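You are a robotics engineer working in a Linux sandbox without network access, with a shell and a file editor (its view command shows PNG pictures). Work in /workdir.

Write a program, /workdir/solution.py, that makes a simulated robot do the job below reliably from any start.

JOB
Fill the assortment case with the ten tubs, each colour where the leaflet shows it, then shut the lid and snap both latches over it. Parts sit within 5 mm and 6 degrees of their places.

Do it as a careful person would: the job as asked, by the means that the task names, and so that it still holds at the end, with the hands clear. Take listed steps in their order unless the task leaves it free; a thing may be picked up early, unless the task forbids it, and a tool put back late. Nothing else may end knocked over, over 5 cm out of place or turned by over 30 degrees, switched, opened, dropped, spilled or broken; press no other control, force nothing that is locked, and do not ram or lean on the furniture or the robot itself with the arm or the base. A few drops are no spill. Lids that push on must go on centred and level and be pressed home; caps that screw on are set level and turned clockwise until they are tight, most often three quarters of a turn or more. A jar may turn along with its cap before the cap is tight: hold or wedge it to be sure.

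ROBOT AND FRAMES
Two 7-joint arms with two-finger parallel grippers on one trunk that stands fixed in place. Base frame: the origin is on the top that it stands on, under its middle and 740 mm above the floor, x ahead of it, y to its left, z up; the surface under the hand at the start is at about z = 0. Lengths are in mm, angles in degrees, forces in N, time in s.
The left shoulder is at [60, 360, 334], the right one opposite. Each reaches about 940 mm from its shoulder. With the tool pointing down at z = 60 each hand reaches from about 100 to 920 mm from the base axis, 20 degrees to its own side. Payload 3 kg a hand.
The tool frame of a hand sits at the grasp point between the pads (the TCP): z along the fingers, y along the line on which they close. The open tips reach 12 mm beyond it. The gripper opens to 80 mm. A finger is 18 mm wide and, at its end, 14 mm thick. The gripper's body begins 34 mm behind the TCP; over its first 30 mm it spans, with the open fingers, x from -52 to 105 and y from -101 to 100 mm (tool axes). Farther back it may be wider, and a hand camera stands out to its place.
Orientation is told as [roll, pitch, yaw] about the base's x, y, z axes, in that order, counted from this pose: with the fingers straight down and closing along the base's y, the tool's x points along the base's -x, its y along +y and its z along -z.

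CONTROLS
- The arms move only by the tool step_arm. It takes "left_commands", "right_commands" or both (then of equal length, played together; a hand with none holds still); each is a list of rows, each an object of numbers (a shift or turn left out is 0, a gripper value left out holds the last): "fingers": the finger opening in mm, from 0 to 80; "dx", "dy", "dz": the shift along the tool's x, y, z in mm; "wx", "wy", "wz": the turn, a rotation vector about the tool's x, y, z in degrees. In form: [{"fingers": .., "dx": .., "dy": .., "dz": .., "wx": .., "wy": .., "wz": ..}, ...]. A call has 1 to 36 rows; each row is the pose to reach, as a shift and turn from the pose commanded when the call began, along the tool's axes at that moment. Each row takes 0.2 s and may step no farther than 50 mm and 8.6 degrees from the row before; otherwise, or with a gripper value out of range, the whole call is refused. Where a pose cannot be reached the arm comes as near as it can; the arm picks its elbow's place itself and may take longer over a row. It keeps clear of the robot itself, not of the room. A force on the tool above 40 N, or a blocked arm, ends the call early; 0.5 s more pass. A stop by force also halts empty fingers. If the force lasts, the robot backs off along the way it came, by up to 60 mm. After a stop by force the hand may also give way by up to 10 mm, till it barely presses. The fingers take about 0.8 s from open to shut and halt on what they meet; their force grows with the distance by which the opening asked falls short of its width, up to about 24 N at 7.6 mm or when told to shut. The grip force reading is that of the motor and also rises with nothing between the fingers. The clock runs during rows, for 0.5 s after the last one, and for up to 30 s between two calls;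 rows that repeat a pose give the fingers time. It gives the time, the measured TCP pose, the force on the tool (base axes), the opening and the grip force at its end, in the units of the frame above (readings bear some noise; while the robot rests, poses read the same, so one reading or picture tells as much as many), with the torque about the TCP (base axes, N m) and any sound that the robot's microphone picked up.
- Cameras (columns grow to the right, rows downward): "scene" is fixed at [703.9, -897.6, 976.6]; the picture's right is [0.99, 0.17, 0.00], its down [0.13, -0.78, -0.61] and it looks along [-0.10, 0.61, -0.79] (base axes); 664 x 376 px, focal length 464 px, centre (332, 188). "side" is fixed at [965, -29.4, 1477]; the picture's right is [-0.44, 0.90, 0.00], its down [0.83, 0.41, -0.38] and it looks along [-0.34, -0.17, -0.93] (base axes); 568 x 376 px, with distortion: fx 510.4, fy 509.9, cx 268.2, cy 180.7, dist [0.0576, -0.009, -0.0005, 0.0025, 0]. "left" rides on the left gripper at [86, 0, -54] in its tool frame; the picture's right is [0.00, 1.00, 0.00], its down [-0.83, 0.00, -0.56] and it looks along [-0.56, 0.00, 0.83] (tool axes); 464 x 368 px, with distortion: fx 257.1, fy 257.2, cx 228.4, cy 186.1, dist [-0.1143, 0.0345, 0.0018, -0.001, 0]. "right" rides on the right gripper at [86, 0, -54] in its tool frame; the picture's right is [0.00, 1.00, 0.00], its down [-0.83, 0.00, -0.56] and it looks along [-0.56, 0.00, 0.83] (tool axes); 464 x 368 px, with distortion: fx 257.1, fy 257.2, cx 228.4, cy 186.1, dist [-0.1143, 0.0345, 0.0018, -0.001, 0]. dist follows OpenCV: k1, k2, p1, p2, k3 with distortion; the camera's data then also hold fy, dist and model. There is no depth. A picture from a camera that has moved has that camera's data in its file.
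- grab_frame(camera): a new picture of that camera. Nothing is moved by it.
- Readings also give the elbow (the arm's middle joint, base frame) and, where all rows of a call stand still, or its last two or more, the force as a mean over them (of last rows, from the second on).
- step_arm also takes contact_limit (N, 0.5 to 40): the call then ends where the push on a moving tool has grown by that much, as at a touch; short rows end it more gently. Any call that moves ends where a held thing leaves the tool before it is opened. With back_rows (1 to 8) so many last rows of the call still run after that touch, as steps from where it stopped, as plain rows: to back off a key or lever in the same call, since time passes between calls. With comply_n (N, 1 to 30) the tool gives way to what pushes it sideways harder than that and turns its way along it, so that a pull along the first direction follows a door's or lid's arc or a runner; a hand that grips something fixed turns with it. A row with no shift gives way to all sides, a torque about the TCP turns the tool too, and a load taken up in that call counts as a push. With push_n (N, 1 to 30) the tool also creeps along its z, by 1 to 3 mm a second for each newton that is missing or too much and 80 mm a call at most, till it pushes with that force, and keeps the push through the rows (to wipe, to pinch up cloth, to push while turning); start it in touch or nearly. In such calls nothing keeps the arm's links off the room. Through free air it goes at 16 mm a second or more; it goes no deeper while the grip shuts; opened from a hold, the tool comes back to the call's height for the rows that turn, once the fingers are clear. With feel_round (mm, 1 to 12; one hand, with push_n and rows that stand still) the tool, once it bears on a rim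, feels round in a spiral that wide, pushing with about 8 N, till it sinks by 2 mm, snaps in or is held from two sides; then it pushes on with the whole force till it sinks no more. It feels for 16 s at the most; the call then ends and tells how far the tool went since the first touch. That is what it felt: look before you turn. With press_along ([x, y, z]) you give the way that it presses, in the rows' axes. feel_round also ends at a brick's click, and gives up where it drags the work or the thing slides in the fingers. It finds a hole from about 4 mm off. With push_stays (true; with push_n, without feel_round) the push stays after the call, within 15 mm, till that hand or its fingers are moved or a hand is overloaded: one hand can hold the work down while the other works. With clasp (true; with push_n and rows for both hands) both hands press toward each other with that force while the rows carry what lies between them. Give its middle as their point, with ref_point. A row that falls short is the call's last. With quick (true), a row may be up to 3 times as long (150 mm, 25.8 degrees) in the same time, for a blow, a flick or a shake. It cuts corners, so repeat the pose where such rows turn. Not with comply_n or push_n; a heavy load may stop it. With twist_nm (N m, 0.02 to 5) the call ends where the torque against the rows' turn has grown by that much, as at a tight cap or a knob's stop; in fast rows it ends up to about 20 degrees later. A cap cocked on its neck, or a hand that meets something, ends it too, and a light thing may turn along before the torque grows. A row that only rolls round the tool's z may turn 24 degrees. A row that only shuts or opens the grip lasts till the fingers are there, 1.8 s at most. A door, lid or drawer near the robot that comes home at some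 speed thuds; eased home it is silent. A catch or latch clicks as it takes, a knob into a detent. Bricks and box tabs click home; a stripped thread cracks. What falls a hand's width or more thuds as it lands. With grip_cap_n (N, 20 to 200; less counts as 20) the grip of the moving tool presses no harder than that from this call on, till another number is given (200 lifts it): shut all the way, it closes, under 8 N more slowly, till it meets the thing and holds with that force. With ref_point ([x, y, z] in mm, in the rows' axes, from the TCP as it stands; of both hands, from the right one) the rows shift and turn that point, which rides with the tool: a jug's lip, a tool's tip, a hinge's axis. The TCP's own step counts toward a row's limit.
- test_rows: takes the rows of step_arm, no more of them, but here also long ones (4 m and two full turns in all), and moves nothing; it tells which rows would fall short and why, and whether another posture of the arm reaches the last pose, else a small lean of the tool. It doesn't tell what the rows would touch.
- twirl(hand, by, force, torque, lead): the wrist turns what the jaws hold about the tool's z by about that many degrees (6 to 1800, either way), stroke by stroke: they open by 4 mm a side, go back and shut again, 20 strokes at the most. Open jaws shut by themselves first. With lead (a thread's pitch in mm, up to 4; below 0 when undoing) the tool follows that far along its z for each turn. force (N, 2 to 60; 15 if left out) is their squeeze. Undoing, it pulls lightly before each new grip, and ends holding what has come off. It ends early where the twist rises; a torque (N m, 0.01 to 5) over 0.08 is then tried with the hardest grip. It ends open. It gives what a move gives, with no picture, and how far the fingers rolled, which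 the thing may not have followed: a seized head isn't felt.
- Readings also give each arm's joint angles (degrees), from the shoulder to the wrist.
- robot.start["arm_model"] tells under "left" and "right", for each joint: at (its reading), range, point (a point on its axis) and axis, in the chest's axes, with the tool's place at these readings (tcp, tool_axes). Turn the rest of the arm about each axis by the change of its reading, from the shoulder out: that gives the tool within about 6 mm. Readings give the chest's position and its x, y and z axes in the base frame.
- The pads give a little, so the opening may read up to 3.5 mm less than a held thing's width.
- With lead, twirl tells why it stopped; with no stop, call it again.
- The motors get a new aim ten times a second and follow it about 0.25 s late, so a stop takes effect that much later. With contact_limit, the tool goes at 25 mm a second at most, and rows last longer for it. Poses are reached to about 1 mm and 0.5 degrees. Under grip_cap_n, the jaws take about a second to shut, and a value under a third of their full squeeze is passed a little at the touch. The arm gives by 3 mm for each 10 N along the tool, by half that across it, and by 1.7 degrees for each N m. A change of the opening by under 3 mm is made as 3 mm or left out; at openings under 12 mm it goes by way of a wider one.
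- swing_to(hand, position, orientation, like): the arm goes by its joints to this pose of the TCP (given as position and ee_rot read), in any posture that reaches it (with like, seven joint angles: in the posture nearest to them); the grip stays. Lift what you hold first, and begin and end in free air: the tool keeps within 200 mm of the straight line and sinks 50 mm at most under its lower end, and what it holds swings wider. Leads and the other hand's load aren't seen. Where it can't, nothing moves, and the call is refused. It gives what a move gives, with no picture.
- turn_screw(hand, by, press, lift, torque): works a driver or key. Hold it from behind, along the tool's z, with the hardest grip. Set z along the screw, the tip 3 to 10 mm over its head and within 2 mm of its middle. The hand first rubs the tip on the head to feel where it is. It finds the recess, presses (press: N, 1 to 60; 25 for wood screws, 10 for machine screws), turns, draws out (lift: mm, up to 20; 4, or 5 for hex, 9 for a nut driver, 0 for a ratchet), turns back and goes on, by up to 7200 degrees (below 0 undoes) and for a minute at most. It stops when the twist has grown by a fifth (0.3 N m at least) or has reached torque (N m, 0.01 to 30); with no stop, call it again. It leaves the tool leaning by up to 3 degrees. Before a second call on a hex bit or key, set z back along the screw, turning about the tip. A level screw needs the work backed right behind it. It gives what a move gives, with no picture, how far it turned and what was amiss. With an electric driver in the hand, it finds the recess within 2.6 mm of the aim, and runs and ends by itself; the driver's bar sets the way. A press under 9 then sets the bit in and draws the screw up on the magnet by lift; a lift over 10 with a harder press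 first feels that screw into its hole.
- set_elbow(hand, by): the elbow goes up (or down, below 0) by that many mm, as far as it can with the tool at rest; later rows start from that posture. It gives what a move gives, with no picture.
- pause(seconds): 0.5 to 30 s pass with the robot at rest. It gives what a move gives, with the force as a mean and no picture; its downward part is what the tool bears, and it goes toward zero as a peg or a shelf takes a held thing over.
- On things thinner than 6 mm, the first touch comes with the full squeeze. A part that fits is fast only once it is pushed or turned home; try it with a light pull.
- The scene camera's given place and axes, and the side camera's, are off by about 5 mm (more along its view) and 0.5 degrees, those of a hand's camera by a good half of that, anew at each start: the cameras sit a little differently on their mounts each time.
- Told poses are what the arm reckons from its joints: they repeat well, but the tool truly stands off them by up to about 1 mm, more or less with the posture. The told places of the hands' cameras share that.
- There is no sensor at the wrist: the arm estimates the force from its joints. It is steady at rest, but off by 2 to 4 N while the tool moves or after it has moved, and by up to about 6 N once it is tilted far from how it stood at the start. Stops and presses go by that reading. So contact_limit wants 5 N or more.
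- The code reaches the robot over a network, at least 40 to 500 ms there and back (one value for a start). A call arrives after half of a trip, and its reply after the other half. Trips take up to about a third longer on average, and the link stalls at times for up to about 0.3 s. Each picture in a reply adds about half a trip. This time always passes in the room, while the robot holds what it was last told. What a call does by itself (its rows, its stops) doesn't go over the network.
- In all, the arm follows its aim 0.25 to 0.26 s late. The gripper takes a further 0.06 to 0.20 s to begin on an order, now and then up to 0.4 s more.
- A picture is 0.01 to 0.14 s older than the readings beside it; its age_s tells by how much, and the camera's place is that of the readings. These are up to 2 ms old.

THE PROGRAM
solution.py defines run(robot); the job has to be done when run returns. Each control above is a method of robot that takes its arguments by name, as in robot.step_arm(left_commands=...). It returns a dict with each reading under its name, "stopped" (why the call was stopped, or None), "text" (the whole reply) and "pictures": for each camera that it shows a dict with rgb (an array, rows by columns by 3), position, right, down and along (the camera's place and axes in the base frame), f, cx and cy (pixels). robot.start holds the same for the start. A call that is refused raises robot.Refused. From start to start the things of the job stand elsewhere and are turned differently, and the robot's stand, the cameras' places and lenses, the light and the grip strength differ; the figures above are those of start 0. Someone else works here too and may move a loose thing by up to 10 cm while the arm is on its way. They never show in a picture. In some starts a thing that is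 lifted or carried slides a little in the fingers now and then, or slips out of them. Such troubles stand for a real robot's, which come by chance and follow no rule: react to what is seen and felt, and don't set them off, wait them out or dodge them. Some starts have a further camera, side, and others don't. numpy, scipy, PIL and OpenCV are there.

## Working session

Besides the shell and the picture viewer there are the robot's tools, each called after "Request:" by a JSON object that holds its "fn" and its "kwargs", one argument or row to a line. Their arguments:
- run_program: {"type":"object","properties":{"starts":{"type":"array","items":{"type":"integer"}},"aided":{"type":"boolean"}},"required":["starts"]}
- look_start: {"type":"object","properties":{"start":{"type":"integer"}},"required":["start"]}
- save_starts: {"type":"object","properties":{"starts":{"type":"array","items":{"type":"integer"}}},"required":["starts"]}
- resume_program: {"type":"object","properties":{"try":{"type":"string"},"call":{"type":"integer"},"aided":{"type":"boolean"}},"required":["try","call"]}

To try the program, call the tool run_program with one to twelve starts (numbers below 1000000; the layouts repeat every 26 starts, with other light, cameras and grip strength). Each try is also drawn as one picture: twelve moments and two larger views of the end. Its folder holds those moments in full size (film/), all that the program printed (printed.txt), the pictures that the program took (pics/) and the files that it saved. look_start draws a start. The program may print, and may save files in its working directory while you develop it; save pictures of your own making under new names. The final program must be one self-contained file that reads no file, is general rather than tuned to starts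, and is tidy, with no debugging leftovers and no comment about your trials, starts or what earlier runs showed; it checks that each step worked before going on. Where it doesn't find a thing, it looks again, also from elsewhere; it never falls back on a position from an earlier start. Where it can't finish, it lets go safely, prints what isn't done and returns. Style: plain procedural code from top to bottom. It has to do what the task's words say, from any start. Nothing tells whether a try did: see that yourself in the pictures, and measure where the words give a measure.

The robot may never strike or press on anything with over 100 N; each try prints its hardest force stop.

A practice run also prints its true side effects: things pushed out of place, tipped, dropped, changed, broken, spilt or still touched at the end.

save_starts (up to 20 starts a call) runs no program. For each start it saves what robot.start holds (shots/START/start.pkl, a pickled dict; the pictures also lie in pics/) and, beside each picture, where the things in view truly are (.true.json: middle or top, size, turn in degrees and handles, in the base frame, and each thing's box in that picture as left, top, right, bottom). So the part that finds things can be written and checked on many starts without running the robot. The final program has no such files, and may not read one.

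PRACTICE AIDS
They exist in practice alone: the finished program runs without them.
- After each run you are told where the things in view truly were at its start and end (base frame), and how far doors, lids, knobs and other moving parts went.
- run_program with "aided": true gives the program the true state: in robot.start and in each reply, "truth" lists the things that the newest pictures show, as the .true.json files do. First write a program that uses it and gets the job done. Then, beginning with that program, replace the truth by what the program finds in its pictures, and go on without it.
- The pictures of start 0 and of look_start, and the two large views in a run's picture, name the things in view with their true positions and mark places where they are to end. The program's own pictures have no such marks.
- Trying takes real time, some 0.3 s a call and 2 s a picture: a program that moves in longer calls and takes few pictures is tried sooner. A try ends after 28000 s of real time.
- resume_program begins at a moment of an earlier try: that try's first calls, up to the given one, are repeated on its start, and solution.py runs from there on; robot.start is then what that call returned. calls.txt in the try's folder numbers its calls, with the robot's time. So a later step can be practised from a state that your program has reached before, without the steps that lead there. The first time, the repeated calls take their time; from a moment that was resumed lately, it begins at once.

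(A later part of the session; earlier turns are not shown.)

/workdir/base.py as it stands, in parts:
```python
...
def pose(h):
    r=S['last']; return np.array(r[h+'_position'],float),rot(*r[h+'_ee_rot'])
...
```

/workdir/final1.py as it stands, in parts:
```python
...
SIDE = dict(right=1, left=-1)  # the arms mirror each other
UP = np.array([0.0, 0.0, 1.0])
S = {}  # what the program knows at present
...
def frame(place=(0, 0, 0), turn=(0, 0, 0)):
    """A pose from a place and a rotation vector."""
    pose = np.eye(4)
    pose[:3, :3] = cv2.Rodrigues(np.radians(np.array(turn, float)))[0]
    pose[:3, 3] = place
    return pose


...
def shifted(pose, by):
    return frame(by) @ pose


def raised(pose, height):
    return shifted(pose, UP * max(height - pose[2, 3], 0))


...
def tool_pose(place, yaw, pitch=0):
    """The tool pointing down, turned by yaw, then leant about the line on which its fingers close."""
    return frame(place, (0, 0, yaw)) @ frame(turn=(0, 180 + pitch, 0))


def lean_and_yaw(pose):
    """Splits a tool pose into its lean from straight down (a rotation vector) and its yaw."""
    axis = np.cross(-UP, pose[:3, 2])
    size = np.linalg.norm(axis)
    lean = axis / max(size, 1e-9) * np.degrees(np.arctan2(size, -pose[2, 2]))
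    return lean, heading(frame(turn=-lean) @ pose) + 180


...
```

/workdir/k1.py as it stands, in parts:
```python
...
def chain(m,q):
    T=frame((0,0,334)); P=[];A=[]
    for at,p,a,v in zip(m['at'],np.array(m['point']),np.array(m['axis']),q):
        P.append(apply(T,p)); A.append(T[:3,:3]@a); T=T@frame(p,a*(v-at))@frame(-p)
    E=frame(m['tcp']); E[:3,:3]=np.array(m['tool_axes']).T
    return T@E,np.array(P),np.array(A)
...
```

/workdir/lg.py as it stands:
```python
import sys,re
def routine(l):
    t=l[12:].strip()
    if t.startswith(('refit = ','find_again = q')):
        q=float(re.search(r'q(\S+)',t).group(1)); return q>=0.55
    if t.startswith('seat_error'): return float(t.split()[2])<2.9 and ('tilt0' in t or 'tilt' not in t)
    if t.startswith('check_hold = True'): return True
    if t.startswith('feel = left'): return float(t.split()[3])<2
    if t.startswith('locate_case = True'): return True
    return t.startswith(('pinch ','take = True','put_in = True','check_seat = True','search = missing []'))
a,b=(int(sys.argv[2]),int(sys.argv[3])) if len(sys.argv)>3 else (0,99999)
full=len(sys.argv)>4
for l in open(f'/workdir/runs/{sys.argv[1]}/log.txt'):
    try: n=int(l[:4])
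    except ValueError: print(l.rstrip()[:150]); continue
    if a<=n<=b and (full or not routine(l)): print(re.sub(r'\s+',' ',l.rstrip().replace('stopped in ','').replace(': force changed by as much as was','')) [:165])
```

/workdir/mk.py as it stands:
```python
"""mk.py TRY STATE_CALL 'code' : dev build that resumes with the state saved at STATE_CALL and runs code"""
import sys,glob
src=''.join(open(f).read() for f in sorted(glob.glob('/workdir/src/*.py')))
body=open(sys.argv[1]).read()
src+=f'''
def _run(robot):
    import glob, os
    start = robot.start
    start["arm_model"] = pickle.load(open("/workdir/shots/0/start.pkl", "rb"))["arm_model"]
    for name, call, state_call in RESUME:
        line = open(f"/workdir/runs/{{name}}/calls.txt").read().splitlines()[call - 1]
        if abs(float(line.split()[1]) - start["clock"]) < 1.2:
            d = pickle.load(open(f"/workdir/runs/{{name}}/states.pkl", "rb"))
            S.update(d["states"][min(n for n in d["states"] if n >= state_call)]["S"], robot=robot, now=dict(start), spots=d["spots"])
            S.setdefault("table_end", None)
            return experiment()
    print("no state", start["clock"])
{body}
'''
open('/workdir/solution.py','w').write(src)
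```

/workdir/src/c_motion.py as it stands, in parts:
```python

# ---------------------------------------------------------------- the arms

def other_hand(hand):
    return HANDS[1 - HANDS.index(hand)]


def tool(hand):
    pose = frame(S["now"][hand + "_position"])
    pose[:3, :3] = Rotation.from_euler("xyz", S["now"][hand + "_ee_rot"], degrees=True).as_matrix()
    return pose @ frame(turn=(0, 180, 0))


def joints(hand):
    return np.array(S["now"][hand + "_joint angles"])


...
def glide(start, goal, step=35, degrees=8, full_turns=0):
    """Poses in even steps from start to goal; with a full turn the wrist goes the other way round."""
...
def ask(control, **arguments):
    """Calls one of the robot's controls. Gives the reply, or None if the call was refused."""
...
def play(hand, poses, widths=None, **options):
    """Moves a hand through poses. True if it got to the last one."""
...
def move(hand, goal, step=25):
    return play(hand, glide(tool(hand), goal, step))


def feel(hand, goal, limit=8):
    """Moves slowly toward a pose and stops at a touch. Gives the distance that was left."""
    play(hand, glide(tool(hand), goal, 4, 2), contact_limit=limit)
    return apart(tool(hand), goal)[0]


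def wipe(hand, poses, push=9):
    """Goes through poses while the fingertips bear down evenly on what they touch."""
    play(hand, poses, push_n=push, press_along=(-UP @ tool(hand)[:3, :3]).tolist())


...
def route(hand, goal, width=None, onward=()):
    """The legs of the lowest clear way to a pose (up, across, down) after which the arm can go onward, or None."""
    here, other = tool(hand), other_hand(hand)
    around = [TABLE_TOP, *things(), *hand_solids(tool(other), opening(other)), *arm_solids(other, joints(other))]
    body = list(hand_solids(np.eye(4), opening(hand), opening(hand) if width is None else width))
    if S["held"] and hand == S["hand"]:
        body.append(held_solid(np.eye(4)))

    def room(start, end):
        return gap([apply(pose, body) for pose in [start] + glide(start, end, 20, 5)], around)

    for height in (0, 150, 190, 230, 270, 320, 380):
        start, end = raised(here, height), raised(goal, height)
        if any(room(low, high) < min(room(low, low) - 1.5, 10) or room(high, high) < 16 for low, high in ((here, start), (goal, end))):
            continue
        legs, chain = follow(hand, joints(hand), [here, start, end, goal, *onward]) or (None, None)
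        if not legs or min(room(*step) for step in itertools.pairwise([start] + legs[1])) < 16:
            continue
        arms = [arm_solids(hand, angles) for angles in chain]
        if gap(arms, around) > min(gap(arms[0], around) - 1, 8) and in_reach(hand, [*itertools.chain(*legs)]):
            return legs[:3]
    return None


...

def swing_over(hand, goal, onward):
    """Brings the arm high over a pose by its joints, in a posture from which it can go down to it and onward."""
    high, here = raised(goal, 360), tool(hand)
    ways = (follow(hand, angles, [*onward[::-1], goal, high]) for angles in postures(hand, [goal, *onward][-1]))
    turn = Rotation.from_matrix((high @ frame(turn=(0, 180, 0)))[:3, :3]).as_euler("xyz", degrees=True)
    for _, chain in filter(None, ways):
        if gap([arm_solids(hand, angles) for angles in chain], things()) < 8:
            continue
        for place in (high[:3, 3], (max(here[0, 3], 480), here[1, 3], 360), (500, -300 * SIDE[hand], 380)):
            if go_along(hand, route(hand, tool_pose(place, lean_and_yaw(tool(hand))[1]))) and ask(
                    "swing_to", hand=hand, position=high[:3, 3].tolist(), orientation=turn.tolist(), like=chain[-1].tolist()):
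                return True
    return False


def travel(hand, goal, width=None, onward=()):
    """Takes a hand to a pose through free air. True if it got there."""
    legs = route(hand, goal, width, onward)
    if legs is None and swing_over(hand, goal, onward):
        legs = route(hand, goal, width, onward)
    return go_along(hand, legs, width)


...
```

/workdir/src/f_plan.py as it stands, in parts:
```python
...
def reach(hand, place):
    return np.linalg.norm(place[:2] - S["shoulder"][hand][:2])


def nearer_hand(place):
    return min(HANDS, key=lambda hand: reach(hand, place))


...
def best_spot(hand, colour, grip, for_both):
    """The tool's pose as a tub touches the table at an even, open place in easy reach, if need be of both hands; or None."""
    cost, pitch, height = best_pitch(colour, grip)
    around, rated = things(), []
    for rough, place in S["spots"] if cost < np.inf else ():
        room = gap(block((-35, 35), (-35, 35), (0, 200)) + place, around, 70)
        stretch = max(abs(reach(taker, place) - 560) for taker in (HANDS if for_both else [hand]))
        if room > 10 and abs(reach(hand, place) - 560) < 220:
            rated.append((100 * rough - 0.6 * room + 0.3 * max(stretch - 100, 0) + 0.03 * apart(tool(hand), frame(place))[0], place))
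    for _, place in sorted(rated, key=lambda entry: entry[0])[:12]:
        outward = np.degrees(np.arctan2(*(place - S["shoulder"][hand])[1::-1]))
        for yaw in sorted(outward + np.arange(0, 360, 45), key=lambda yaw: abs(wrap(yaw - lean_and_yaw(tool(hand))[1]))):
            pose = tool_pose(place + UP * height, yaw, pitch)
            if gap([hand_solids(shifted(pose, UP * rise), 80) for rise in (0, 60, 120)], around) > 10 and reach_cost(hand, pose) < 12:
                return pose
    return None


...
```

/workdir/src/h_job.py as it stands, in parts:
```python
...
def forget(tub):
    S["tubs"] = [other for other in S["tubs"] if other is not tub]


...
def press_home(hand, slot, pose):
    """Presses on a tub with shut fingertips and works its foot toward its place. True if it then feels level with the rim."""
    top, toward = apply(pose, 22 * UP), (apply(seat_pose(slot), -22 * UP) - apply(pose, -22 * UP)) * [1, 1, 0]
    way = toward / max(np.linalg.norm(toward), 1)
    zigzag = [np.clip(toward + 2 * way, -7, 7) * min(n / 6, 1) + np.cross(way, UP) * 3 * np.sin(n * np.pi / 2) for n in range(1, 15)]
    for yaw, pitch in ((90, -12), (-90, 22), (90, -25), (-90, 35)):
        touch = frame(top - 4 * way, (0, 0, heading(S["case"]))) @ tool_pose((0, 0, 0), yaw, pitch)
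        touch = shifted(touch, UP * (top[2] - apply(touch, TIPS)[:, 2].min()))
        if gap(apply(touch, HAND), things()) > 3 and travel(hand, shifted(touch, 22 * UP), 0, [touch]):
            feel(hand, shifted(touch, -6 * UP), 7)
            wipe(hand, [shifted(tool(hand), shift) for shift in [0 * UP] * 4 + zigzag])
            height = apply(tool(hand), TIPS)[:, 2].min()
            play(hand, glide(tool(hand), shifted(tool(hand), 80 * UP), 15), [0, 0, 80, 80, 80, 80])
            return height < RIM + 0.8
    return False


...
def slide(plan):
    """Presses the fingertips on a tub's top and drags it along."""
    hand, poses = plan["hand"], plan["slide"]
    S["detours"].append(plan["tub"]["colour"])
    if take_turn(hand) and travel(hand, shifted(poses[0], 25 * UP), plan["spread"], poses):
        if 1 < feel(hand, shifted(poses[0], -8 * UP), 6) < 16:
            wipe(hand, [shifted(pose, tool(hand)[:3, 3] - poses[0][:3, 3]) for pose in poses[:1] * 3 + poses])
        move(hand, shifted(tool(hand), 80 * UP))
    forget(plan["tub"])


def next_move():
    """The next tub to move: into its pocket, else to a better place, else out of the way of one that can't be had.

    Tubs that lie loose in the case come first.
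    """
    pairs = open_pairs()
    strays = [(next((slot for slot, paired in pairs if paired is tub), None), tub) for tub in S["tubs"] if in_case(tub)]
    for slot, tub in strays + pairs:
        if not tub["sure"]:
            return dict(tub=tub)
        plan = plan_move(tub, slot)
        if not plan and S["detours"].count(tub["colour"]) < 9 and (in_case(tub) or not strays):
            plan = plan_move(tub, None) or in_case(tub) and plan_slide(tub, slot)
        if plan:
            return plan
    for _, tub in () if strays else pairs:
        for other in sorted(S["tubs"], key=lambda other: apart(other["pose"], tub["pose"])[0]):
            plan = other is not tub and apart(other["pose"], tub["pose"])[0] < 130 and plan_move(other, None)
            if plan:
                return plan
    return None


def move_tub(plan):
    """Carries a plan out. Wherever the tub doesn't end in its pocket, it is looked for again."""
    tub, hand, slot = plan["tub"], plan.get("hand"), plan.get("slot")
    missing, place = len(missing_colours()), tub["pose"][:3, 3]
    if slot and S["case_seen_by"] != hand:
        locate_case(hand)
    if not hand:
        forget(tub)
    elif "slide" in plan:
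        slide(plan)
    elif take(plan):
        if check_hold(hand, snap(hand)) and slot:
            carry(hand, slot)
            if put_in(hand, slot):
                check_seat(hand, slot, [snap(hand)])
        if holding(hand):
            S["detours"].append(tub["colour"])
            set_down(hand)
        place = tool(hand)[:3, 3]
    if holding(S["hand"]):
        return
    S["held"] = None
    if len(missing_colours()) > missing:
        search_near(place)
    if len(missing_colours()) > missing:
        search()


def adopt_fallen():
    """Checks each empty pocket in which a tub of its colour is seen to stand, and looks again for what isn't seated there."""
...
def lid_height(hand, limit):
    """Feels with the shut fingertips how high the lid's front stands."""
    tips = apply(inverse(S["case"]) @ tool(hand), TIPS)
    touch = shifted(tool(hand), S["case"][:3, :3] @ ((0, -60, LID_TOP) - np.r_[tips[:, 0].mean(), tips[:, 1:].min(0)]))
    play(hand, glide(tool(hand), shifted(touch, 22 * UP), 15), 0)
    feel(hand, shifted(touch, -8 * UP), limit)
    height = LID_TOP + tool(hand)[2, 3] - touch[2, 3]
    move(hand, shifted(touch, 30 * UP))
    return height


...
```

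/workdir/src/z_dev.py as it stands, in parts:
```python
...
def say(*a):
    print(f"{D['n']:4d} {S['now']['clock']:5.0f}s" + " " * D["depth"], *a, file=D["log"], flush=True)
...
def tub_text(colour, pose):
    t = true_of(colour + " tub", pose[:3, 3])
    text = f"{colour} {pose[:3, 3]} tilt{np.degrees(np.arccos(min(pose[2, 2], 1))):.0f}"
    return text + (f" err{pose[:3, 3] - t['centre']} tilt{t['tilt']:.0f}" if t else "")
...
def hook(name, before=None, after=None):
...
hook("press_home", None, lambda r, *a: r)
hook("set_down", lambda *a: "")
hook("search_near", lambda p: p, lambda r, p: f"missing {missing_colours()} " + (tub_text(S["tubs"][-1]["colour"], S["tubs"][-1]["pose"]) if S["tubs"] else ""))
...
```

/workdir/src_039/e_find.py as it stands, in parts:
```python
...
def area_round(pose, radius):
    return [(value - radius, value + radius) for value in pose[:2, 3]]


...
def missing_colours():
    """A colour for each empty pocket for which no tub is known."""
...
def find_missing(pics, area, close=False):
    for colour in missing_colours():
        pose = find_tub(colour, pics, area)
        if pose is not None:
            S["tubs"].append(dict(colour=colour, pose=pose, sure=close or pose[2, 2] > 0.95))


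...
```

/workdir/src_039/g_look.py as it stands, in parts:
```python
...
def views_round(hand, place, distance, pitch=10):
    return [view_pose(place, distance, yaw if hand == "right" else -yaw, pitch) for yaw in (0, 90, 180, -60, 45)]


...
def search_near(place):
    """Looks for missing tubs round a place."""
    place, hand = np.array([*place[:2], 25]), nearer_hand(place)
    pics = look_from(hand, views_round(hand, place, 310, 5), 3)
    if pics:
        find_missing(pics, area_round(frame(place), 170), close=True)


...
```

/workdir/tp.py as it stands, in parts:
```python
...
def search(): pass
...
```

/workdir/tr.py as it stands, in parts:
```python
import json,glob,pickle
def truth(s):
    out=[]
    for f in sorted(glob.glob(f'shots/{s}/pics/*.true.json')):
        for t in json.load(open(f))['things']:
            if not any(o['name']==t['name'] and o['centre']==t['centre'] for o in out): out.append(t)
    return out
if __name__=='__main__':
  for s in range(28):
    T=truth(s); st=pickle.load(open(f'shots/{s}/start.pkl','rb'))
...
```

```bash
cd /workdir; sed -n 23,62p src/e_find.py; python3 - <<'E'
def edit(p,*pairs):
    s=open(p).read()
    for a,b in pairs:
        assert s.count(a)==1,(p,a,s.count(a)); s=s.replace(a,b)
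    open(p,'w').write(s)
edit('src/c_motion.py',
('''def feel(hand, goal, limit=8):
    """Moves slowly toward a pose and stops at a touch. Gives the distance that was left."""
    play(hand, glide(tool(hand), goal, 4, 2), contact_limit=limit)''','''def feel(hand, goal, limit=8, step=4):
    """Moves slowly toward a pose and stops at a touch. Gives the distance that was left."""
    play(hand, glide(tool(hand), goal, step, 2), contact_limit=limit)'''),
('''def wipe(hand, poses, push=9):
    """Goes through poses while the fingertips bear down evenly on what they touch."""
    play(hand, poses, push_n=push, press_along=(-UP @ tool(hand)[:3, :3]).tolist())''','''def wipe(hand, poses):
    """Goes through poses while the fingertips bear down evenly on what they touch."""
    move(hand, shifted(tool(hand), -1.5 * UP), 0.8)
    poses = [shifted(pose, UP * (tool(hand)[2, 3] - pose[2, 3])) for pose in poses]
    play(hand, poses, push_n=9, press_along=(-UP @ tool(hand)[:3, :3]).tolist())'''),
('''        if not legs or min(room(*step) for step in itertools.pairwise([start] + legs[1])) < 16:
            continue
''','''        if not legs or min(room(*step) for step in itertools.pairwise([start] + legs[1])) < 16:
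            continue
        if min(angles[5] for angles in chain) < min(chain[0][5] - 1, STRAIGHT_WRIST + 5):
            continue
'''),
('''def swing_over(hand, goal, onward):''','''def swing(hand, pose, angles):
    turn = Rotation.from_matrix((pose @ frame(turn=(0, 180, 0)))[:3, :3]).as_euler("xyz", degrees=True)
    return ask("swing_to", hand=hand, position=pose[:3, 3].tolist(), orientation=turn.tolist(), like=[*map(float, angles)])


def swing_over(hand, goal, onward):'''),
('''    turn = Rotation.from_matrix((high @ frame(turn=(0, 180, 0)))[:3, :3]).as_euler("xyz", degrees=True)
''',''),
('''lean_and_yaw(tool(hand))[1]))) and ask(
                    "swing_to", hand=hand, position=high[:3, 3].tolist(), orientation=turn.tolist(), like=chain[-1].tolist()):''','''lean_and_yaw(tool(hand))[1]))) and swing(hand, high, chain[-1]):'''),
('''    """Takes a hand to a pose through free air. True if it got there."""
''','''    """Takes a hand to a pose through free air. True if it got there."""
    if joints(hand)[5] < STRAIGHT_WRIST:
        move(hand, raised(tool(hand), 360))
        swing(hand, tool_pose((500, -300 * SIDE[hand], 380), 0), (0, 0, 0, 120, 0, 60, 0))
'''),
('''# ---------------------------------------------------------------- the arms

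''','''# ---------------------------------------------------------------- the arms

STRAIGHT_WRIST = 5  # with less bend than this the wrist flips over


'''))
edit('src/f_plan.py',
('''        if room > 10 and abs(reach(hand, place) - 560) < 220:''','''        if room > 10 and reach(hand, place) < 780 and reach(nearer_hand(place), place) > 340:'''))
edit('src/g_look.py',
('''views_round(hand, place, 310, 5), 3)
    if pics:
        find_missing(pics, area_round(frame(place), 170), close=True)''','''views_round(hand, place, 310, 5) + views_round(hand, place, 400, -10), 3)
    find_missing(pics, area_round(frame(place), 170), close=True)'''))
edit('src/h_job.py',
('''            feel(hand, shifted(touch, -6 * UP), 7)
            wipe(hand, [shifted(tool(hand), shift) for shift in [0 * UP] * 4 + zigzag])''','''            feel(hand, shifted(touch, -6 * UP), 7, 2)
            wipe(hand, [shifted(tool(hand), shift) for shift in [0 * UP] * 2 + zigzag])'''),
('''        if 1 < feel(hand, shifted(poses[0], -8 * UP), 6) < 16:
            wipe(hand, [shifted(pose, tool(hand)[:3, 3] - poses[0][:3, 3]) for pose in poses[:1] * 3 + poses])''','''        if 1 < feel(hand, shifted(poses[0], -8 * UP), 6, 2) < 16:
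            wipe(hand, poses[:1] + poses)'''),
('''    feel(hand, shifted(touch, -8 * UP), limit)''','''    feel(hand, shifted(touch, -8 * UP), limit, 2.5)'''),
('''def next_move():''','''def study(tub):
    """Looks at a tub from close by. What was seen from afar stands if that shows nothing."""
    missing = len(missing_colours())
    forget(tub)
    search_near(tub["pose"][:3, 3])
    if len(missing_colours()) > missing:
        S["tubs"].append(dict(tub, sure=True))


def next_move():'''),
('''    tub, hand, slot = plan["tub"], plan.get("hand"), plan.get("slot")''','''    tub, hand, slot = plan["tub"], plan["hand"], plan.get("slot")'''),
('''    if not hand:
        forget(tub)
    elif "slide" in plan:''','''    if "slide" in plan:'''),
('''        move_tub(plan)
        if S["held"]:''','''        if "hand" in plan:
            move_tub(plan)
        else:
            study(plan["tub"])
        if S["held"]:'''))
edit('src/z_dev.py',('hook("set_down",','hook("study", lambda t: tub_text(t["colour"], t["pose"]))\nhook("set_down",'))
E
grep -h "lid_height" runs/046_*/log.txt runs/035_*/log.txt | awk '{print $NF}' | tr '\n' ' '
```

```text
def mean_over_views(pics, images, points, doubt=0.0):
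    """The mean of the images at these points, over the pictures that show them."""
    total, count = 0, doubt + 1e-6
    for pic, image in zip(pics, images):
        pixels = project(pic, points)
        seen = sample(pic["clear"], pixels)
        total, count = total + seen * sample(image, pixels), count + seen
    return total / count


def showing(pics, place, most=4):
    """The nearest pictures that show a place."""
    around = place + np.c_[CORNERS * 15, np.zeros(4)]
    pics = [pic for pic in pics if sample(pic["clear"], project(pic, around)).mean() > 0.7]
    return sorted(pics, key=lambda pic: np.linalg.norm(camera(pic)[:3, 3] - place))[:most]


def flat_seeds(places, yaws):
    seeds = np.tile([frame(turn=(0, 0, yaw)) for yaw in yaws], (len(places), 1, 1))
    seeds[:, :3, 3] = np.repeat(places, len(yaws), 0)
    return seeds


def find_case(pics, area):
    """The open case's pose, or None. The yellow latches tell its front from its back."""
    images = [likeness(pic, "solid") for pic in pics]
    places = grid_over(area, 14, 0).reshape(-1, 3)
    places = places[mean_over_views(pics, [cv2.blur(image, (41, 41)) for image in images], places + 25 * UP, 0.2) > 0.6]
    if not len(places):
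        return None
    best, found = 0.45, None
    for rough in climb(CASE, flat_seeds(places, range(0, 180, 12)), pics, "solid", images, (12, 10, 6), SLIDE, (40, 15, 6)):
        for turned in (rough, rough @ frame(turn=(0, 0, 180))):
            pose = climb(CASE_FRONT, turned[None], pics, "solid", images, (8, 4, 2), SLIDE, (1, 1, 1))[0]
            latches = apply(pose, [(x + dx, -78, 42) for x in LATCH_X for dx in (-10, 0, 10)])
            yellow = mean_over_views(pics, [likeness(pic, "yellow") for pic in pics], latches).mean()
            merit = quality(CASE_FRONT, pose, pics, "solid") * (0.5 + yellow)
            if merit > best:
                best, found = merit, pose
    return found
54.5 54.6 55.4 54.6 54.3 55.3 54.0 54.7 54.6 54.7 54.7 54.7 54.7 54.7 54.8 54.3 
```

```bash
cd /workdir; sed -i 's/    total, count = 0, doubt + 1e-6/    total, count = np.zeros(points.shape[:-1]), doubt + 1e-6/' src/e_find.py; grep -n "mean_over_views" src/*.py | cut -c1-140; cat > ex5.py <<'E'
RESUME=[("046_start97",137,131),("046_start95",229,226)]
def experiment():
    S["held"]=None; S["tubs"]=[t for t in S["tubs"] if t["colour"]!="white"]
    search_near(tool(S["hand"])[:3,3])
    if missing_colours(): search()
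    for _ in range(9):
        adopt_fallen()
        if any(s["filled"] for s in S["slots"] if s["colour"]=="white"): break
        plan=next_move()
        if not plan or plan["tub"]["colour"]!="white": say("other plan"); break
        move_tub(plan) if "hand" in plan else study(plan["tub"])
E
python3 mk.py ex5.py
```

```text
src/e_find.py:23:def mean_over_views(pics, images, points, doubt=0.0):
src/e_find.py:50:    places = places[mean_over_views(pics, [cv2.blur(image, (41, 41)) for image in images], places + 25 * UP, 0.2) > 0.6]
src/e_find.py:58:            yellow = mean_over_views(pics, [likeness(pic, "yellow") for pic in pics], latches).mean()
src/e_find.py:110:    votes = mean_over_views(pics, blobs, places, 0.3)
src/e_find.py:215:    wood = np.median(mean_over_views(pics, [likeness(pic, "wood") for pic in pics], places), 1)
src/e_find.py:225:    wood, shade = (gaussian_filter(seen * mean_over_views(pics, images, places), 2) / (near + 1e-6)
```

Request:
{"fn": "resume_program", "kwargs": {
  "try": "046_start97",
  "call": 137,
  "aided": true
}}

```text
start 97: the program ran to its end; ended at 342 s after 68 calls; force stops 2, the hardest at 40 N; side effects: none; picture: runs/047_start97/film.png
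truly, at the start (base frame, mm): assortment case middle [483.0, -228.0, 26.0], turned -47.0 degrees; red tub middle [493.0, -451.0, 34.0], turned 128.0 degrees; yellow tub middle [577.0, -522.0, 34.0], turned -106.0 degrees; yellow tub middle [561.0, 158.0, 34.0], turned 120.0 degrees; green tub middle [568.0, -428.0, 34.0], turned 90.0 degrees; white tub middle [473.0, 98.0, 34.0], turned 92.0 degrees; orange tub middle [465.0, -621.0, 31.0], turned -52.0 degrees; blue tub middle [558.0, -596.0, 34.0], turned 36.0 degrees; green tub middle [572.0, -17.0, 34.0], turned 92.0 degrees; blue tub middle [493.0, -31.0, 34.0], turned 119.0 degrees; red tub middle [545.0, 62.0, 34.0], turned -92.0 degrees; case lid middle [544.0, -170.0, 113.0], turned to 108.0 degrees (shut 0.0, open 108.0); right tub board middle [522.0, 54.0, 6.0], turned 92.0 degrees; left tub board middle [520.0, -500.0, 6.0], turned 90.0 degrees; right case latch middle [480.0, -334.0, 35.0], turned to 65.0 degrees (shut 0.0, open 65.0); left case latch middle [377.0, -225.0, 35.0], turned to 65.0 degrees (shut 0.0, open 65.0)
truly, at the end (base frame, mm): assortment case middle [483.0, -228.0, 26.0], turned -47.0 degrees; red tub middle [493.0, -451.0, 34.0], turned 128.0 degrees; yellow tub middle [577.0, -522.0, 34.0], turned -106.0 degrees; yellow tub middle [561.0, 158.0, 34.0], turned 120.0 degrees; green tub middle [568.0, -428.0, 34.0], turned 90.0 degrees; white tub middle [522.0, -305.0, 28.0], turned 133.0 degrees; orange tub middle [452.0, -147.0, 28.0], turned -47.0 degrees; blue tub middle [558.0, -596.0, 34.0], turned 36.0 degrees; green tub middle [572.0, -17.0, 34.0], turned 92.0 degrees; blue tub middle [493.0, -31.0, 34.0], turned 119.0 degrees; red tub middle [545.0, 62.0, 34.0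], turned -92.0 degrees; case lid middle [545.0, -170.0, 113.0], turned to 108.0 degrees (shut 0.0, open 108.0); right case latch middle [480.0, -334.0, 35.0], turned to 65.0 degrees (shut 0.0, open 65.0); left case latch middle [377.0, -225.0, 35.0], turned to 65.0 degrees (shut 0.0, open 65.0); right tub board middle [522.0, 54.0, 6.0], turned 92.0 degrees; blue cloth middle [514.0, 482.0, 20.0], its own corners [[509.0, 362.0, 1.0], [471.0, 474.0, 3.0], [592.0, 540.0, 1.0], [570.0, 415.0, 1.0]], 29% lying open
truly, parts that move: case lid turns from 0 (shut) to 108 (open) degrees: 108 at the start, 108 to 108 on the way, 108 at the end; right case latch turns from 0 (shut) to 65 (open) degrees: 65 at the start, 65 to 65 on the way, 65 at the end; left case latch turns from 0 (shut) to 65 (open) degrees: 65 at the start, 65 to 65 on the way, 65 at the end
```

```bash
cd /workdir; python3 lg.py 047_start97 | cut -c1-170 | head -50
```

```text
 0 234s search_near [ 520.7 -267.6 154.8]
 1 234s SHORT right 82.2 [ 28. 3.1 -10.2 121.4 163.4 -32.7 -144.9] clock: 235.7 left_position: [430.3, 629.6, 350.6] left_ee_rot: [-0.1, 0.2, -0.2] left_ft_force: [-
 2 236s swing right [ 0. 0. 0. 120. 0. 60. 0.] -> [ 5.5 -19.9 2. 132.6 0.9 67.4 6.9]
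 11 249s search_near = missing [] white [ 520.4 -268.9 35.9] tilt87 err[-0.6 -0.9 -0.1] tilt87
 11 249s move_tub white [ 520.4 -268.9 35.9] tilt87 err[-0.6 -0.9 -0.1] tilt87 right cost82 w44 at[ 0. 28.5 0. ] -> spot
 19 263s find_held = m209 slid[ 1.8 -1.1 -4.3] 2deg
 19 263s set_down
 23 268s find_held = m211 slid[ 0.1 -0.4 -0.3] 0deg
 24 268s STOP row 18 (right hand): force changed by as much as
 24 272s feel = left 16.3 F[-1.5 -0.6 0.9] low5
 26 276s search_near [ 369.5 -689.6 127.2]
 35 286s search_near = missing [] white [ 367.3 -715. 38.7] tilt86 err[ 0.3 0. -0.3] tilt87
 35 286s move_tub white [ 367.3 -715. 38.7] tilt86 err[ 0.3 0. -0.3] tilt87 right cost36 w55 at[-35.5 0. 16. ] -> [ 82. -28.]
 61 330s STOP row 13 (right hand): force changed by as much as
 61 333s feel = left 7.3 F[-0.6 -0.9 1.1]
 61 333s wipe from [ 76.8 -25.8 64. ] to [ 80. -27.5 64. ] rows 16
 63 338s wipe = at [ 79.5 -26.8 63.7] F[-1.6 -3.5 9.4] tips50.1
 64 340s press_home = True
```

```bash
cd /workdir; cat src/*.py > solution.py; echo "DROP = 1" >> solution.py; python3 -c "import ast;ast.parse(open('solution.py').read())"; timeout 550 python3 tp.py 0 3 13 2>&1 | tail -5
```

```text
Traceback (most recent call last):
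  File "/workdir/tp.py", line 65, in <module>
    for s in eval(sys.argv[1]):
             ~~~~^^^^^^^^^^^^^
TypeError: 'int' object is not iterable
```

Request:
{"fn": "run_program", "kwargs": {
  "starts": [99,100,101,102,103,104],
  "aided": true
}}

```text
start 99: the program ran to its end; ended at 838 s after 525 calls; force stops 0; side effects: none; picture: runs/048_start99/film.png
truly, at the start (base frame, mm): assortment case middle [490.0, -175.0, 26.0], turned 90.0 degrees; red tub middle [467.0, -361.0, 34.0], turned 118.0 degrees; yellow tub middle [485.0, -601.0, 22.0], turned -100.0 degrees; yellow tub middle [565.0, 170.0, 34.0], turned 92.0 degrees; green tub middle [567.0, -350.0, 34.0], turned -56.0 degrees; white tub middle [441.0, 160.0, 34.0], turned -27.0 degrees; orange tub middle [480.0, -480.0, 34.0], turned 173.0 degrees; blue tub middle [558.0, -589.0, 22.0], turned -94.0 degrees; green tub middle [585.0, 3.0, 34.0], turned 114.0 degrees; blue tub middle [481.0, 50.0, 34.0], turned 51.0 degrees; red tub middle [568.0, 98.0, 34.0], turned 92.0 degrees; right case latch middle [565.0, -100.0, 35.0], turned to 65.0 degrees (shut 0.0, open 65.0); right tub board middle [520.0, 96.0, 6.0], turned 92.0 degrees; case lid middle [406.0, -175.0, 113.0], turned to 108.0 degrees (shut 0.0, open 108.0); left tub board middle [520.0, -450.0, 6.0], turned 90.0 degrees; assortment leaflet middle [248.0, 135.0, 133.0], turned 84.0 degrees
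truly, at the end (base frame, mm): assortment case middle [487.0, -175.0, 26.0], turned 90.0 degrees; red tub middle [514.0, -278.0, 28.0], turned 90.0 degrees; yellow tub middle [513.0, -238.0, 28.0], turned -90.0 degrees; yellow tub middle [513.0, -197.0, 28.0], turned 90.0 degrees; green tub middle [457.0, -155.0, 28.0], turned -90.0 degrees; white tub middle [511.0, -93.0, 28.0], turned 91.0 degrees; orange tub middle [458.0, -257.0, 28.0], turned 90.0 degrees; blue tub middle [457.0, -197.0, 28.0], turned -90.0 degrees; green tub middle [513.0, -156.0, 28.0], turned 90.0 degrees; blue tub middle [457.0, -112.0, 28.0], turned 91.0 degrees; red tub middle [455.0, -72.0, 28.0], turned 90.0 degrees; blue cloth middle [514.0, 532.0, 20.0], its own corners [[509.0, 412.0, 1.0], [471.0, 524.0, 3.0], [592.0, 590.0, 1.0], [570.0, 465.0, 1.0]], 29% lying open; left tub board middle [520.0, -450.0, 6.0], turned 90.0 degrees
truly, parts that move: right case latch turns from 0 (shut) to 65 (open) degrees: 65 at the start, -0 to 65 on the way, -0 at the end; case lid turns from 0 (shut) to 108 (open) degrees: 108 at the start, -0 to 108 on the way, -0 at the end; left case latch turns from 0 (shut) to 65 (open) degrees: 65 at the start, -0 to 65 on the way, -0 at the end
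Done: ten tubs seated, the lid shut and both latches snapped.

start 100: the program ran to its end; ended at 1498 s after 875 calls; force stops 1, the hardest at 40 N; side effects: none; picture: runs/048_start100/film.png
truly, at the start (base frame, mm): assortment case middle [526.0, -166.0, 26.0], turned 90.0 degrees; red tub middle [472.0, -378.0, 34.0], turned 90.0 degrees; yellow tub middle [579.0, -598.0, 22.0], turned -84.0 degrees; yellow tub middle [568.0, 172.0, 34.0], turned 90.0 degrees; green tub middle [653.0, -458.0, 19.0], turned -14.0 degrees; white tub middle [455.0, 117.0, 34.0], turned 117.0 degrees; orange tub middle [472.0, -509.0, 34.0], turned -156.0 degrees; blue tub middle [568.0, -522.0, 34.0], turned 90.0 degrees; green tub middle [608.0, 15.0, 34.0], turned -157.0 degrees; blue tub middle [490.0, 256.0, 19.0], turned -111.0 degrees; red tub middle [568.0, 100.0, 34.0], turned 90.0 degrees; left tub board middle [520.0, -450.0, 6.0], turned 90.0 degrees; case lid middle [441.0, -166.0, 113.0], turned to 108.0 degrees (shut 0.0, open 108.0); right case latch middle [601.0, -92.0, 35.0], turned to 65.0 degrees (shut 0.0, open 65.0); right tub board middle [520.0, 100.0, 6.0], turned 90.0 degrees; left case latch middle [601.0, -242.0, 35.0], turned to 65.0 degrees (shut 0.0, open 65.0)
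truly, at the end (base frame, mm): assortment case middle [526.0, -166.0, 26.0], turned 90.0 degrees; red tub middle [551.0, -270.0, 28.0], turned 90.0 degrees; yellow tub middle [551.0, -229.0, 28.0], turned -90.0 degrees; yellow tub middle [549.0, -189.0, 30.0], turned 91.0 degrees; green tub middle [529.0, -132.0, 72.0], turned 100.0 degrees; white tub middle [552.0, -84.0, 28.0], turned 90.0 degrees; orange tub middle [494.0, -249.0, 28.0], turned 90.0 degrees; blue tub middle [494.0, -187.0, 28.0], turned 91.0 degrees; green tub middle [551.0, -146.0, 28.0], turned -90.0 degrees; blue tub middle [496.0, -105.0, 28.0], turned -90.0 degrees; red tub middle [494.0, -65.0, 28.0], turned 91.0 degrees; blue cloth middle [514.0, 532.0, 20.0], its own corners [[509.0, 412.0, 1.0], [471.0, 524.0, 3.0], [592.0, 590.0, 1.0], [570.0, 465.0, 1.0]], 29% lying open; left tub board middle [520.0, -450.0, 6.0], turned 90.0 degrees
truly, parts that move: case lid turns from 0 (shut) to 108 (open) degrees: 108 at the start, 108 to 108 on the way, 108 at the end; right case latch turns from 0 (shut) to 65 (open) degrees: 65 at the start, 65 to 65 on the way, 65 at the end; left case latch turns from 0 (shut) to 65 (open) degrees: 65 at the start, 65 to 65 on the way, 65 at the end
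Not done: tubs not seated (green); the lid and the latches are open.

start 101: the program ran to its end; ended at 1692 s after 1016 calls; force stops 0; side effects: none; picture: runs/048_start101/film.png
truly, at the start (base frame, mm): assortment case middle [502.0, -179.0, 26.0], turned 78.0 degrees; red tub middle [476.0, -384.0, 34.0], turned 85.0 degrees; yellow tub middle [565.0, -465.0, 34.0], turned 85.0 degrees; yellow tub middle [568.0, 172.0, 34.0], turned 90.0 degrees; green tub middle [552.0, -384.0, 34.0], turned 55.0 degrees; white tub middle [463.0, 200.0, 34.0], turned -85.0 degrees; orange tub middle [465.0, -500.0, 34.0], turned 85.0 degrees; blue tub middle [453.0, -592.0, 27.0], turned -134.0 degrees; green tub middle [609.0, 15.0, 34.0], turned 89.0 degrees; blue tub middle [472.0, 56.0, 34.0], turned -110.0 degrees; red tub middle [568.0, 100.0, 34.0], turned 90.0 degrees; right case latch middle [592.0, -122.0, 35.0], turned to 65.0 degrees (shut 0.0, open 65.0); right tub board middle [520.0, 100.0, 6.0], turned 90.0 degrees; case lid middle [420.0, -161.0, 113.0], turned to 108.0 degrees (shut 0.0, open 108.0); left tub board middle [517.0, -460.0, 6.0], turned 85.0 degrees; left case latch middle [559.0, -269.0, 35.0], turned to 65.0 degrees (shut 0.0, open 65.0)
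truly, at the end (base frame, mm): assortment case middle [517.0, -208.0, 26.0], turned 77.0 degrees; red tub middle [519.0, -313.0, 28.0], turned 77.0 degrees; yellow tub middle [528.0, -274.0, 28.0], turned 77.0 degrees; yellow tub middle [536.0, -235.0, 28.0], turned -103.0 degrees; green tub middle [547.0, -193.0, 28.0], turned 77.0 degrees; white tub middle [561.0, -133.0, 28.0], turned -103.0 degrees; orange tub middle [468.0, -281.0, 28.0], turned 76.0 degrees; blue tub middle [482.0, -222.0, 28.0], turned 76.0 degrees; green tub middle [492.0, -181.0, 28.0], turned 77.0 degrees; blue tub middle [501.0, -141.0, 28.0], turned 76.0 degrees; red tub middle [511.0, -101.0, 28.0], turned 77.0 degrees; blue cloth middle [514.0, 532.0, 20.0], its own corners [[509.0, 412.0, 1.0], [471.0, 524.0, 3.0], [592.0, 590.0, 1.0], [570.0, 465.0, 1.0]], 29% lying open; left tub board middle [517.0, -460.0, 6.0], turned 85.0 degrees
truly, parts that move: right case latch turns from 0 (shut) to 65 (open) degrees: 65 at the start, -0 to 65 on the way, -0 at the end; case lid turns from 0 (shut) to 108 (open) degrees: 108 at the start, -0 to 108 on the way, -0 at the end; left case latch turns from 0 (shut) to 65 (open) degrees: 65 at the start, -0 to 65 on the way, -0 at the end
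Done: ten tubs seated, the lid shut and both latches snapped.

start 102: the program ran to its end; ended at 3097 s after 2104 calls; force stops 0; side effects: none; picture: runs/048_start102/film.png
truly, at the start (base frame, mm): assortment case middle [430.0, -271.0, 26.0], turned 91.0 degrees; red tub middle [428.0, -465.0, 34.0], turned 32.0 degrees; yellow tub middle [486.0, -711.0, 22.0], turned -157.0 degrees; yellow tub middle [500.0, 97.0, 34.0], turned 48.0 degrees; green tub middle [515.0, -472.0, 34.0], turned 93.0 degrees; white tub middle [392.0, 76.0, 34.0], turned -141.0 degrees; orange tub middle [418.0, -572.0, 34.0], turned 6.0 degrees; blue tub middle [509.0, -599.0, 34.0], turned -89.0 degrees; green tub middle [569.0, -124.0, 28.0], turned 13.0 degrees; blue tub middle [415.0, -88.0, 34.0], turned -19.0 degrees; red tub middle [518.0, 0.0, 34.0], turned 90.0 degrees; case lid middle [346.0, -272.0, 113.0], turned to 108.0 degrees (shut 0.0, open 108.0); left case latch middle [506.0, -345.0, 35.0], turned to 65.0 degrees (shut 0.0, open 65.0); left tub board middle [470.0, -546.0, 6.0], turned 93.0 degrees; right case latch middle [505.0, -195.0, 35.0], turned to 65.0 degrees (shut 0.0, open 65.0); right tub board middle [470.0, 0.0, 6.0], turned 90.0 degrees
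truly, at the end (base frame, mm): assortment case middle [431.0, -272.0, 26.0], turned 90.0 degrees; red tub middle [401.0, -169.0, 28.0], turned 91.0 degrees; yellow tub middle [456.0, -334.0, 28.0], turned -90.0 degrees; yellow tub middle [457.0, -294.0, 28.0], turned 90.0 degrees; green tub middle [439.0, -268.0, 72.0], turned 89.0 degrees; white tub middle [456.0, -191.0, 28.0], turned -90.0 degrees; orange tub middle [401.0, -354.0, 28.0], turned -90.0 degrees; blue tub middle [400.0, -292.0, 28.0], turned -91.0 degrees; green tub middle [457.0, -253.0, 28.0], turned -90.0 degrees; blue tub middle [401.0, -212.0, 28.0], turned -90.0 degrees; red tub middle [456.0, -375.0, 28.0], turned 90.0 degrees; left tub board middle [470.0, -546.0, 6.0], turned 93.0 degrees; blue cloth middle [465.0, 432.0, 20.0], its own corners [[459.0, 312.0, 1.0], [421.0, 424.0, 3.0], [542.0, 490.0, 1.0], [520.0, 365.0, 1.0]], 29% lying open
truly, parts that move: case lid turns from 0 (shut) to 108 (open) degrees: 108 at the start, 108 to 108 on the way, 108 at the end; left case latch turns from 0 (shut) to 65 (open) degrees: 65 at the start, 65 to 65 on the way, 65 at the end; right case latch turns from 0 (shut) to 65 (open) degrees: 65 at the start, 65 to 65 on the way, 65 at the end
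Not done: tubs not seated (green); the lid and the latches are open.

start 103: the program ran to its end; ended at 965 s after 589 calls; force stops 0; side effects: none; picture: runs/048_start103/film.png
truly, at the start (base frame, mm): assortment case middle [484.0, -177.0, 26.0], turned 86.0 degrees; red tub middle [494.0, -379.0, 34.0], turned 89.0 degrees; yellow tub middle [509.0, -609.0, 22.0], turned 74.0 degrees; yellow tub middle [554.0, 168.0, 34.0], turned 85.0 degrees; green tub middle [617.0, -307.0, 22.0], turned -14.0 degrees; white tub middle [454.0, 220.0, 32.0], turned 53.0 degrees; orange tub middle [492.0, -496.0, 34.0], turned 89.0 degrees; blue tub middle [567.0, -435.0, 34.0], turned 157.0 degrees; green tub middle [567.0, 19.0, 34.0], turned -140.0 degrees; blue tub middle [465.0, 53.0, 34.0], turned -102.0 degrees; red tub middle [548.0, 96.0, 34.0], turned 85.0 degrees; case lid middle [400.0, -171.0, 113.0], turned to 108.0 degrees (shut 0.0, open 108.0); right case latch middle [564.0, -108.0, 35.0], turned to 65.0 degrees (shut 0.0, open 65.0); right tub board middle [500.0, 100.0, 6.0], turned 85.0 degrees; left tub board middle [541.0, -452.0, 6.0], turned 89.0 degrees; left case latch middle [553.0, -257.0, 35.0], turned to 65.0 degrees (shut 0.0, open 65.0)
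truly, at the end (base frame, mm): assortment case middle [481.0, -177.0, 26.0], turned 86.0 degrees; red tub middle [497.0, -281.0, 28.0], turned 85.0 degrees; yellow tub middle [502.0, -241.0, 28.0], turned 86.0 degrees; yellow tub middle [505.0, -201.0, 28.0], turned 87.0 degrees; green tub middle [508.0, -159.0, 28.0], turned 86.0 degrees; white tub middle [512.0, -96.0, 28.0], turned 86.0 degrees; orange tub middle [444.0, -257.0, 28.0], turned 85.0 degrees; blue tub middle [449.0, -197.0, 28.0], turned -95.0 degrees; green tub middle [452.0, -155.0, 28.0], turned -93.0 degrees; blue tub middle [455.0, -114.0, 28.0], turned -94.0 degrees; red tub middle [457.0, -74.0, 28.0], turned -94.0 degrees; blue cloth middle [514.0, 532.0, 20.0], its own corners [[509.0, 412.0, 1.0], [471.0, 524.0, 3.0], [592.0, 590.0, 1.0], [570.0, 465.0, 1.0]], 29% lying open; left tub board middle [541.0, -452.0, 6.0], turned 89.0 degrees
truly, parts that move: case lid turns from 0 (shut) to 108 (open) degrees: 108 at the start, -0 to 108 on the way, -0 at the end; right case latch turns from 0 (shut) to 65 (open) degrees: 65 at the start, -0 to 65 on the way, -0 at the end; left case latch turns from 0 (shut) to 65 (open) degrees: 65 at the start, -0 to 65 on the way, -0 at the end
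Done: ten tubs seated, the lid shut and both latches snapped.

start 104: the program ran to its end; ended at 1150 s after 675 calls; force stops 0; side effects: none; picture: runs/048_start104/film.png
truly, at the start (base frame, mm): assortment case middle [470.0, -158.0, 26.0], turned 88.0 degrees; red tub middle [606.0, -300.0, 22.0], turned 103.0 degrees; yellow tub middle [551.0, -456.0, 34.0], turned 92.0 degrees; yellow tub middle [566.0, 190.0, 34.0], turned -10.0 degrees; green tub middle [503.0, -336.0, 30.0], turned -6.0 degrees; white tub middle [472.0, 145.0, 34.0], turned 90.0 degrees; orange tub middle [481.0, -551.0, 34.0], turned 87.0 degrees; blue tub middle [569.0, -546.0, 34.0], turned -89.0 degrees; green tub middle [607.0, 19.0, 34.0], turned -27.0 degrees; blue tub middle [488.0, 56.0, 34.0], turned 26.0 degrees; red tub middle [568.0, 100.0, 34.0], turned 90.0 degrees; left tub board middle [503.0, -458.0, 6.0], turned 92.0 degrees; right case latch middle [548.0, -85.0, 35.0], turned to 65.0 degrees (shut 0.0, open 65.0); case lid middle [386.0, -156.0, 113.0], turned to 108.0 degrees (shut 0.0, open 108.0); left case latch middle [543.0, -235.0, 35.0], turned to 65.0 degrees (shut 0.0, open 65.0); right tub board middle [520.0, 100.0, 6.0], turned 90.0 degrees
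truly, at the end (base frame, mm): assortment case middle [467.0, -158.0, 26.0], turned 89.0 degrees; red tub middle [491.0, -262.0, 28.0], turned -91.0 degrees; yellow tub middle [492.0, -222.0, 28.0], turned 89.0 degrees; yellow tub middle [493.0, -179.0, 28.0], turned -91.0 degrees; green tub middle [438.0, -139.0, 28.0], turned 89.0 degrees; white tub middle [494.0, -78.0, 28.0], turned 89.0 degrees; orange tub middle [436.0, -240.0, 28.0], turned 89.0 degrees; blue tub middle [436.0, -179.0, 28.0], turned -91.0 degrees; green tub middle [492.0, -139.0, 28.0], turned -91.0 degrees; blue tub middle [439.0, -96.0, 28.0], turned 88.0 degrees; red tub middle [440.0, -54.0, 28.0], turned 89.0 degrees; blue cloth middle [514.0, 532.0, 20.0], its own corners [[509.0, 412.0, 1.0], [471.0, 524.0, 3.0], [592.0, 590.0, 1.0], [570.0, 465.0, 1.0]], 29% lying open; left tub board middle [503.0, -458.0, 6.0], turned 92.0 degrees
truly, parts that move: right case latch turns from 0 (shut) to 65 (open) degrees: 65 at the start, -0 to 65 on the way, -0 at the end; case lid turns from 0 (shut) to 108 (open) degrees: 108 at the start, -0 to 108 on the way, -0 at the end; left case latch turns from 0 (shut) to 65 (open) degrees: 65 at the start, 0 to 65 on the way, -0 at the end
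Done: ten tubs seated, the lid shut and both latches snapped.
```

```bash
cd /workdir; for s in 100 102; do echo "== $s"; n=$(grep "DROP green" runs/048_start$s/log.txt | tail -1 | cut -c1-4); python3 lg.py 048_start$s $((n-1)) $((n+150)) | grep -v "search_near \[\|swing" | cut -c1-150 | head -14; done; echo == 101; grep -E "locate_case = " runs/048_start101/log.txt | awk '{k=$0; sub(/.*case \[/,"",k); sub(/ err.*/,"",k); print $1, k}' | tr -d ']' | awk 'NR==1|| (($2-x)^2+($3-y)^2>4){print; x=$2;y=$3}'
```

```text
== 100
 647 1156s DROP green [ 14.5 -34.2 3. ] 10
 651 1163s case_has_moved = True
 651 1163s put_in = False
 661 1179s search_near = missing ['green']
 670 1195s search_near = missing ['green']
 679 1211s search_near = missing ['green']
 688 1227s search_near = missing ['green']
 688 1227s sweep (530, 0)
 712 1261s sweep (620, 25)
 737 1296s sweep (430, -25)
 765 1332s search = missing ['green']
 781 1359s search_near = missing ['green']
 790 1375s search_near = missing ['green']
== 102
 392 618s DROP green [-17.5 -35. 3. ] 0
 396 624s case_has_moved = True
 396 624s put_in = False
 406 639s search_near = missing ['green']
 416 651s search_near = missing ['green']
 425 665s search_near = missing ['green']
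 434 679s search_near = missing ['green']
 434 679s sweep (530, 0)
 460 712s move_tub green [ 430.1 -282.4 41.4] tilt18 err[ -7.9 -14.4 -30.6] tilt0 left cost38 w40 at[ 0. -16. 23.] -> spot
 463 721s find_again = GONE q0.18
 463 721s take = False w48.8
 476 742s search_near = missing ['green']
 486 753s search_near = missing ['green']
 496 768s search_near = missing ['green']
== 101
55  500.1 -178.7 77.6
932  514.9 -206.5 76.7
```

```bash
cd /workdir; python3 lg.py 048_start101 895 935 full | cut -c1-140 | head -24; echo; grep -E "yellow.*true\[|DROP|press_home" runs/048_start100/log.txt | sed 's/  */ /g' | cut -c1-120 | head -20; sed -n '/^def blanked/,/^$/p;/^def quality/,/^$/p;/^def grid_over/,/^$/p;/^def area_round/,/^$/p' src/d_vision.py src/e_find.py
```

```text
 896 1512s search_near [ 669.8 -340.2 129.1]
 905 1525s search_near = missing [] red [ 686.9 -338.8 26.7] tilt87 err[0.9 0.2 0.7] tilt87
 905 1525s move_tub red [ 686.9 -338.8 26.7] tilt87 err[0.9 0.2 0.7] tilt87 right cost36 w40 at[ 0. 22.5 16. ] -> [-102.5 -28. ]
 908 1532s find_again = q0.99 moved[0.4 0.8] red [ 687.3 -338.6 26.5] tilt87 err[1.3 0.4 0.5] tilt87
 910 1537s feel = left 1.0 F[-3. -0.5 -0.7]
 912 1541s take = True w39.6
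 913 1541s check_hold = True w39.6 est[-6.6 1.1 25.7] true[-6.1 0.4 26.9]
 920 1548s check_hold = True w39.6 est[-6.8 1.2 26. ] true[-6.8 1.1 26.9]
 920 1548s case_has_moved = True
 932 1560s locate_case = True q0.90 case [ 514.9 -206.5] 76.7 err[ 1. -0.3] -0.3
 935 1566s check_hold = True w39.6 est[-7. 1.2 26.1] true[-6.4 0.6 27.3]

 87 155s press_home = True
 123 215s press_home = True
 174 292s seat_error = 1.0 yellow q0.88 top[0.8 0.1 0.6] true[ 0.9 1. -0. ] z28 tilt0
 190 320s DROP yellow [ 7. -28.9 3. ] -15
 406 721s seat_error = 1.6 yellow q0.81 top[-0.6 0.5 0.8] true[-1.1 3. 2. ] z30 tilt5
 647 1156s DROP green [ 14.5 -34.2 3. ] 10
def blanked(image, pic, solids, grow=2):
    """A copy of an image with the outlines of solids blanked."""
    image = image.copy()
    for solid in solids:
        first, second = solid[EDGES[:, 0]], solid[EDGES[:, 1]]
        points = (first + np.linspace(0, 1, 7)[:, None, None] * (second - first)).reshape(-1, 3)
        points = points[apply(inverse(camera(pic)), points)[:, 2] > 15]
        if len(points):
            hull = cv2.convexHull(np.round(project(pic, points)).astype(np.int32))
            cv2.fillConvexPoly(image, hull, 0)
            cv2.polylines(image, [hull], True, 0, 2 * grow + 1)
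    return image

def quality(shape, pose, pics, colour, share=0.5):
    """The outline's contrast, up to 1, in the best two pictures that show that share of it; nan if none does."""
    found = []
    for pic in pics:
        width = max(2 * pixels_per_mm(pic, pose[:3, 3]), 1.7)
        total, seen, whole = contrast(shape, pose[None], pic, colour, likeness(pic, colour), width)
        if seen[0] > share * whole[0]:
            found.append(total[0] / seen[0])
    return np.mean(sorted(found)[-2:]) if found else np.nan

def grid_over(area, step, height):
    x, y = np.meshgrid(np.arange(*area[0], step), np.arange(*area[1], step))
    return np.stack([x, y, np.full(x.shape, height)], -1).astype(float)

def area_round(pose, radius):
    return [(value - radius, value + radius) for value in pose[:2, 3]]
```

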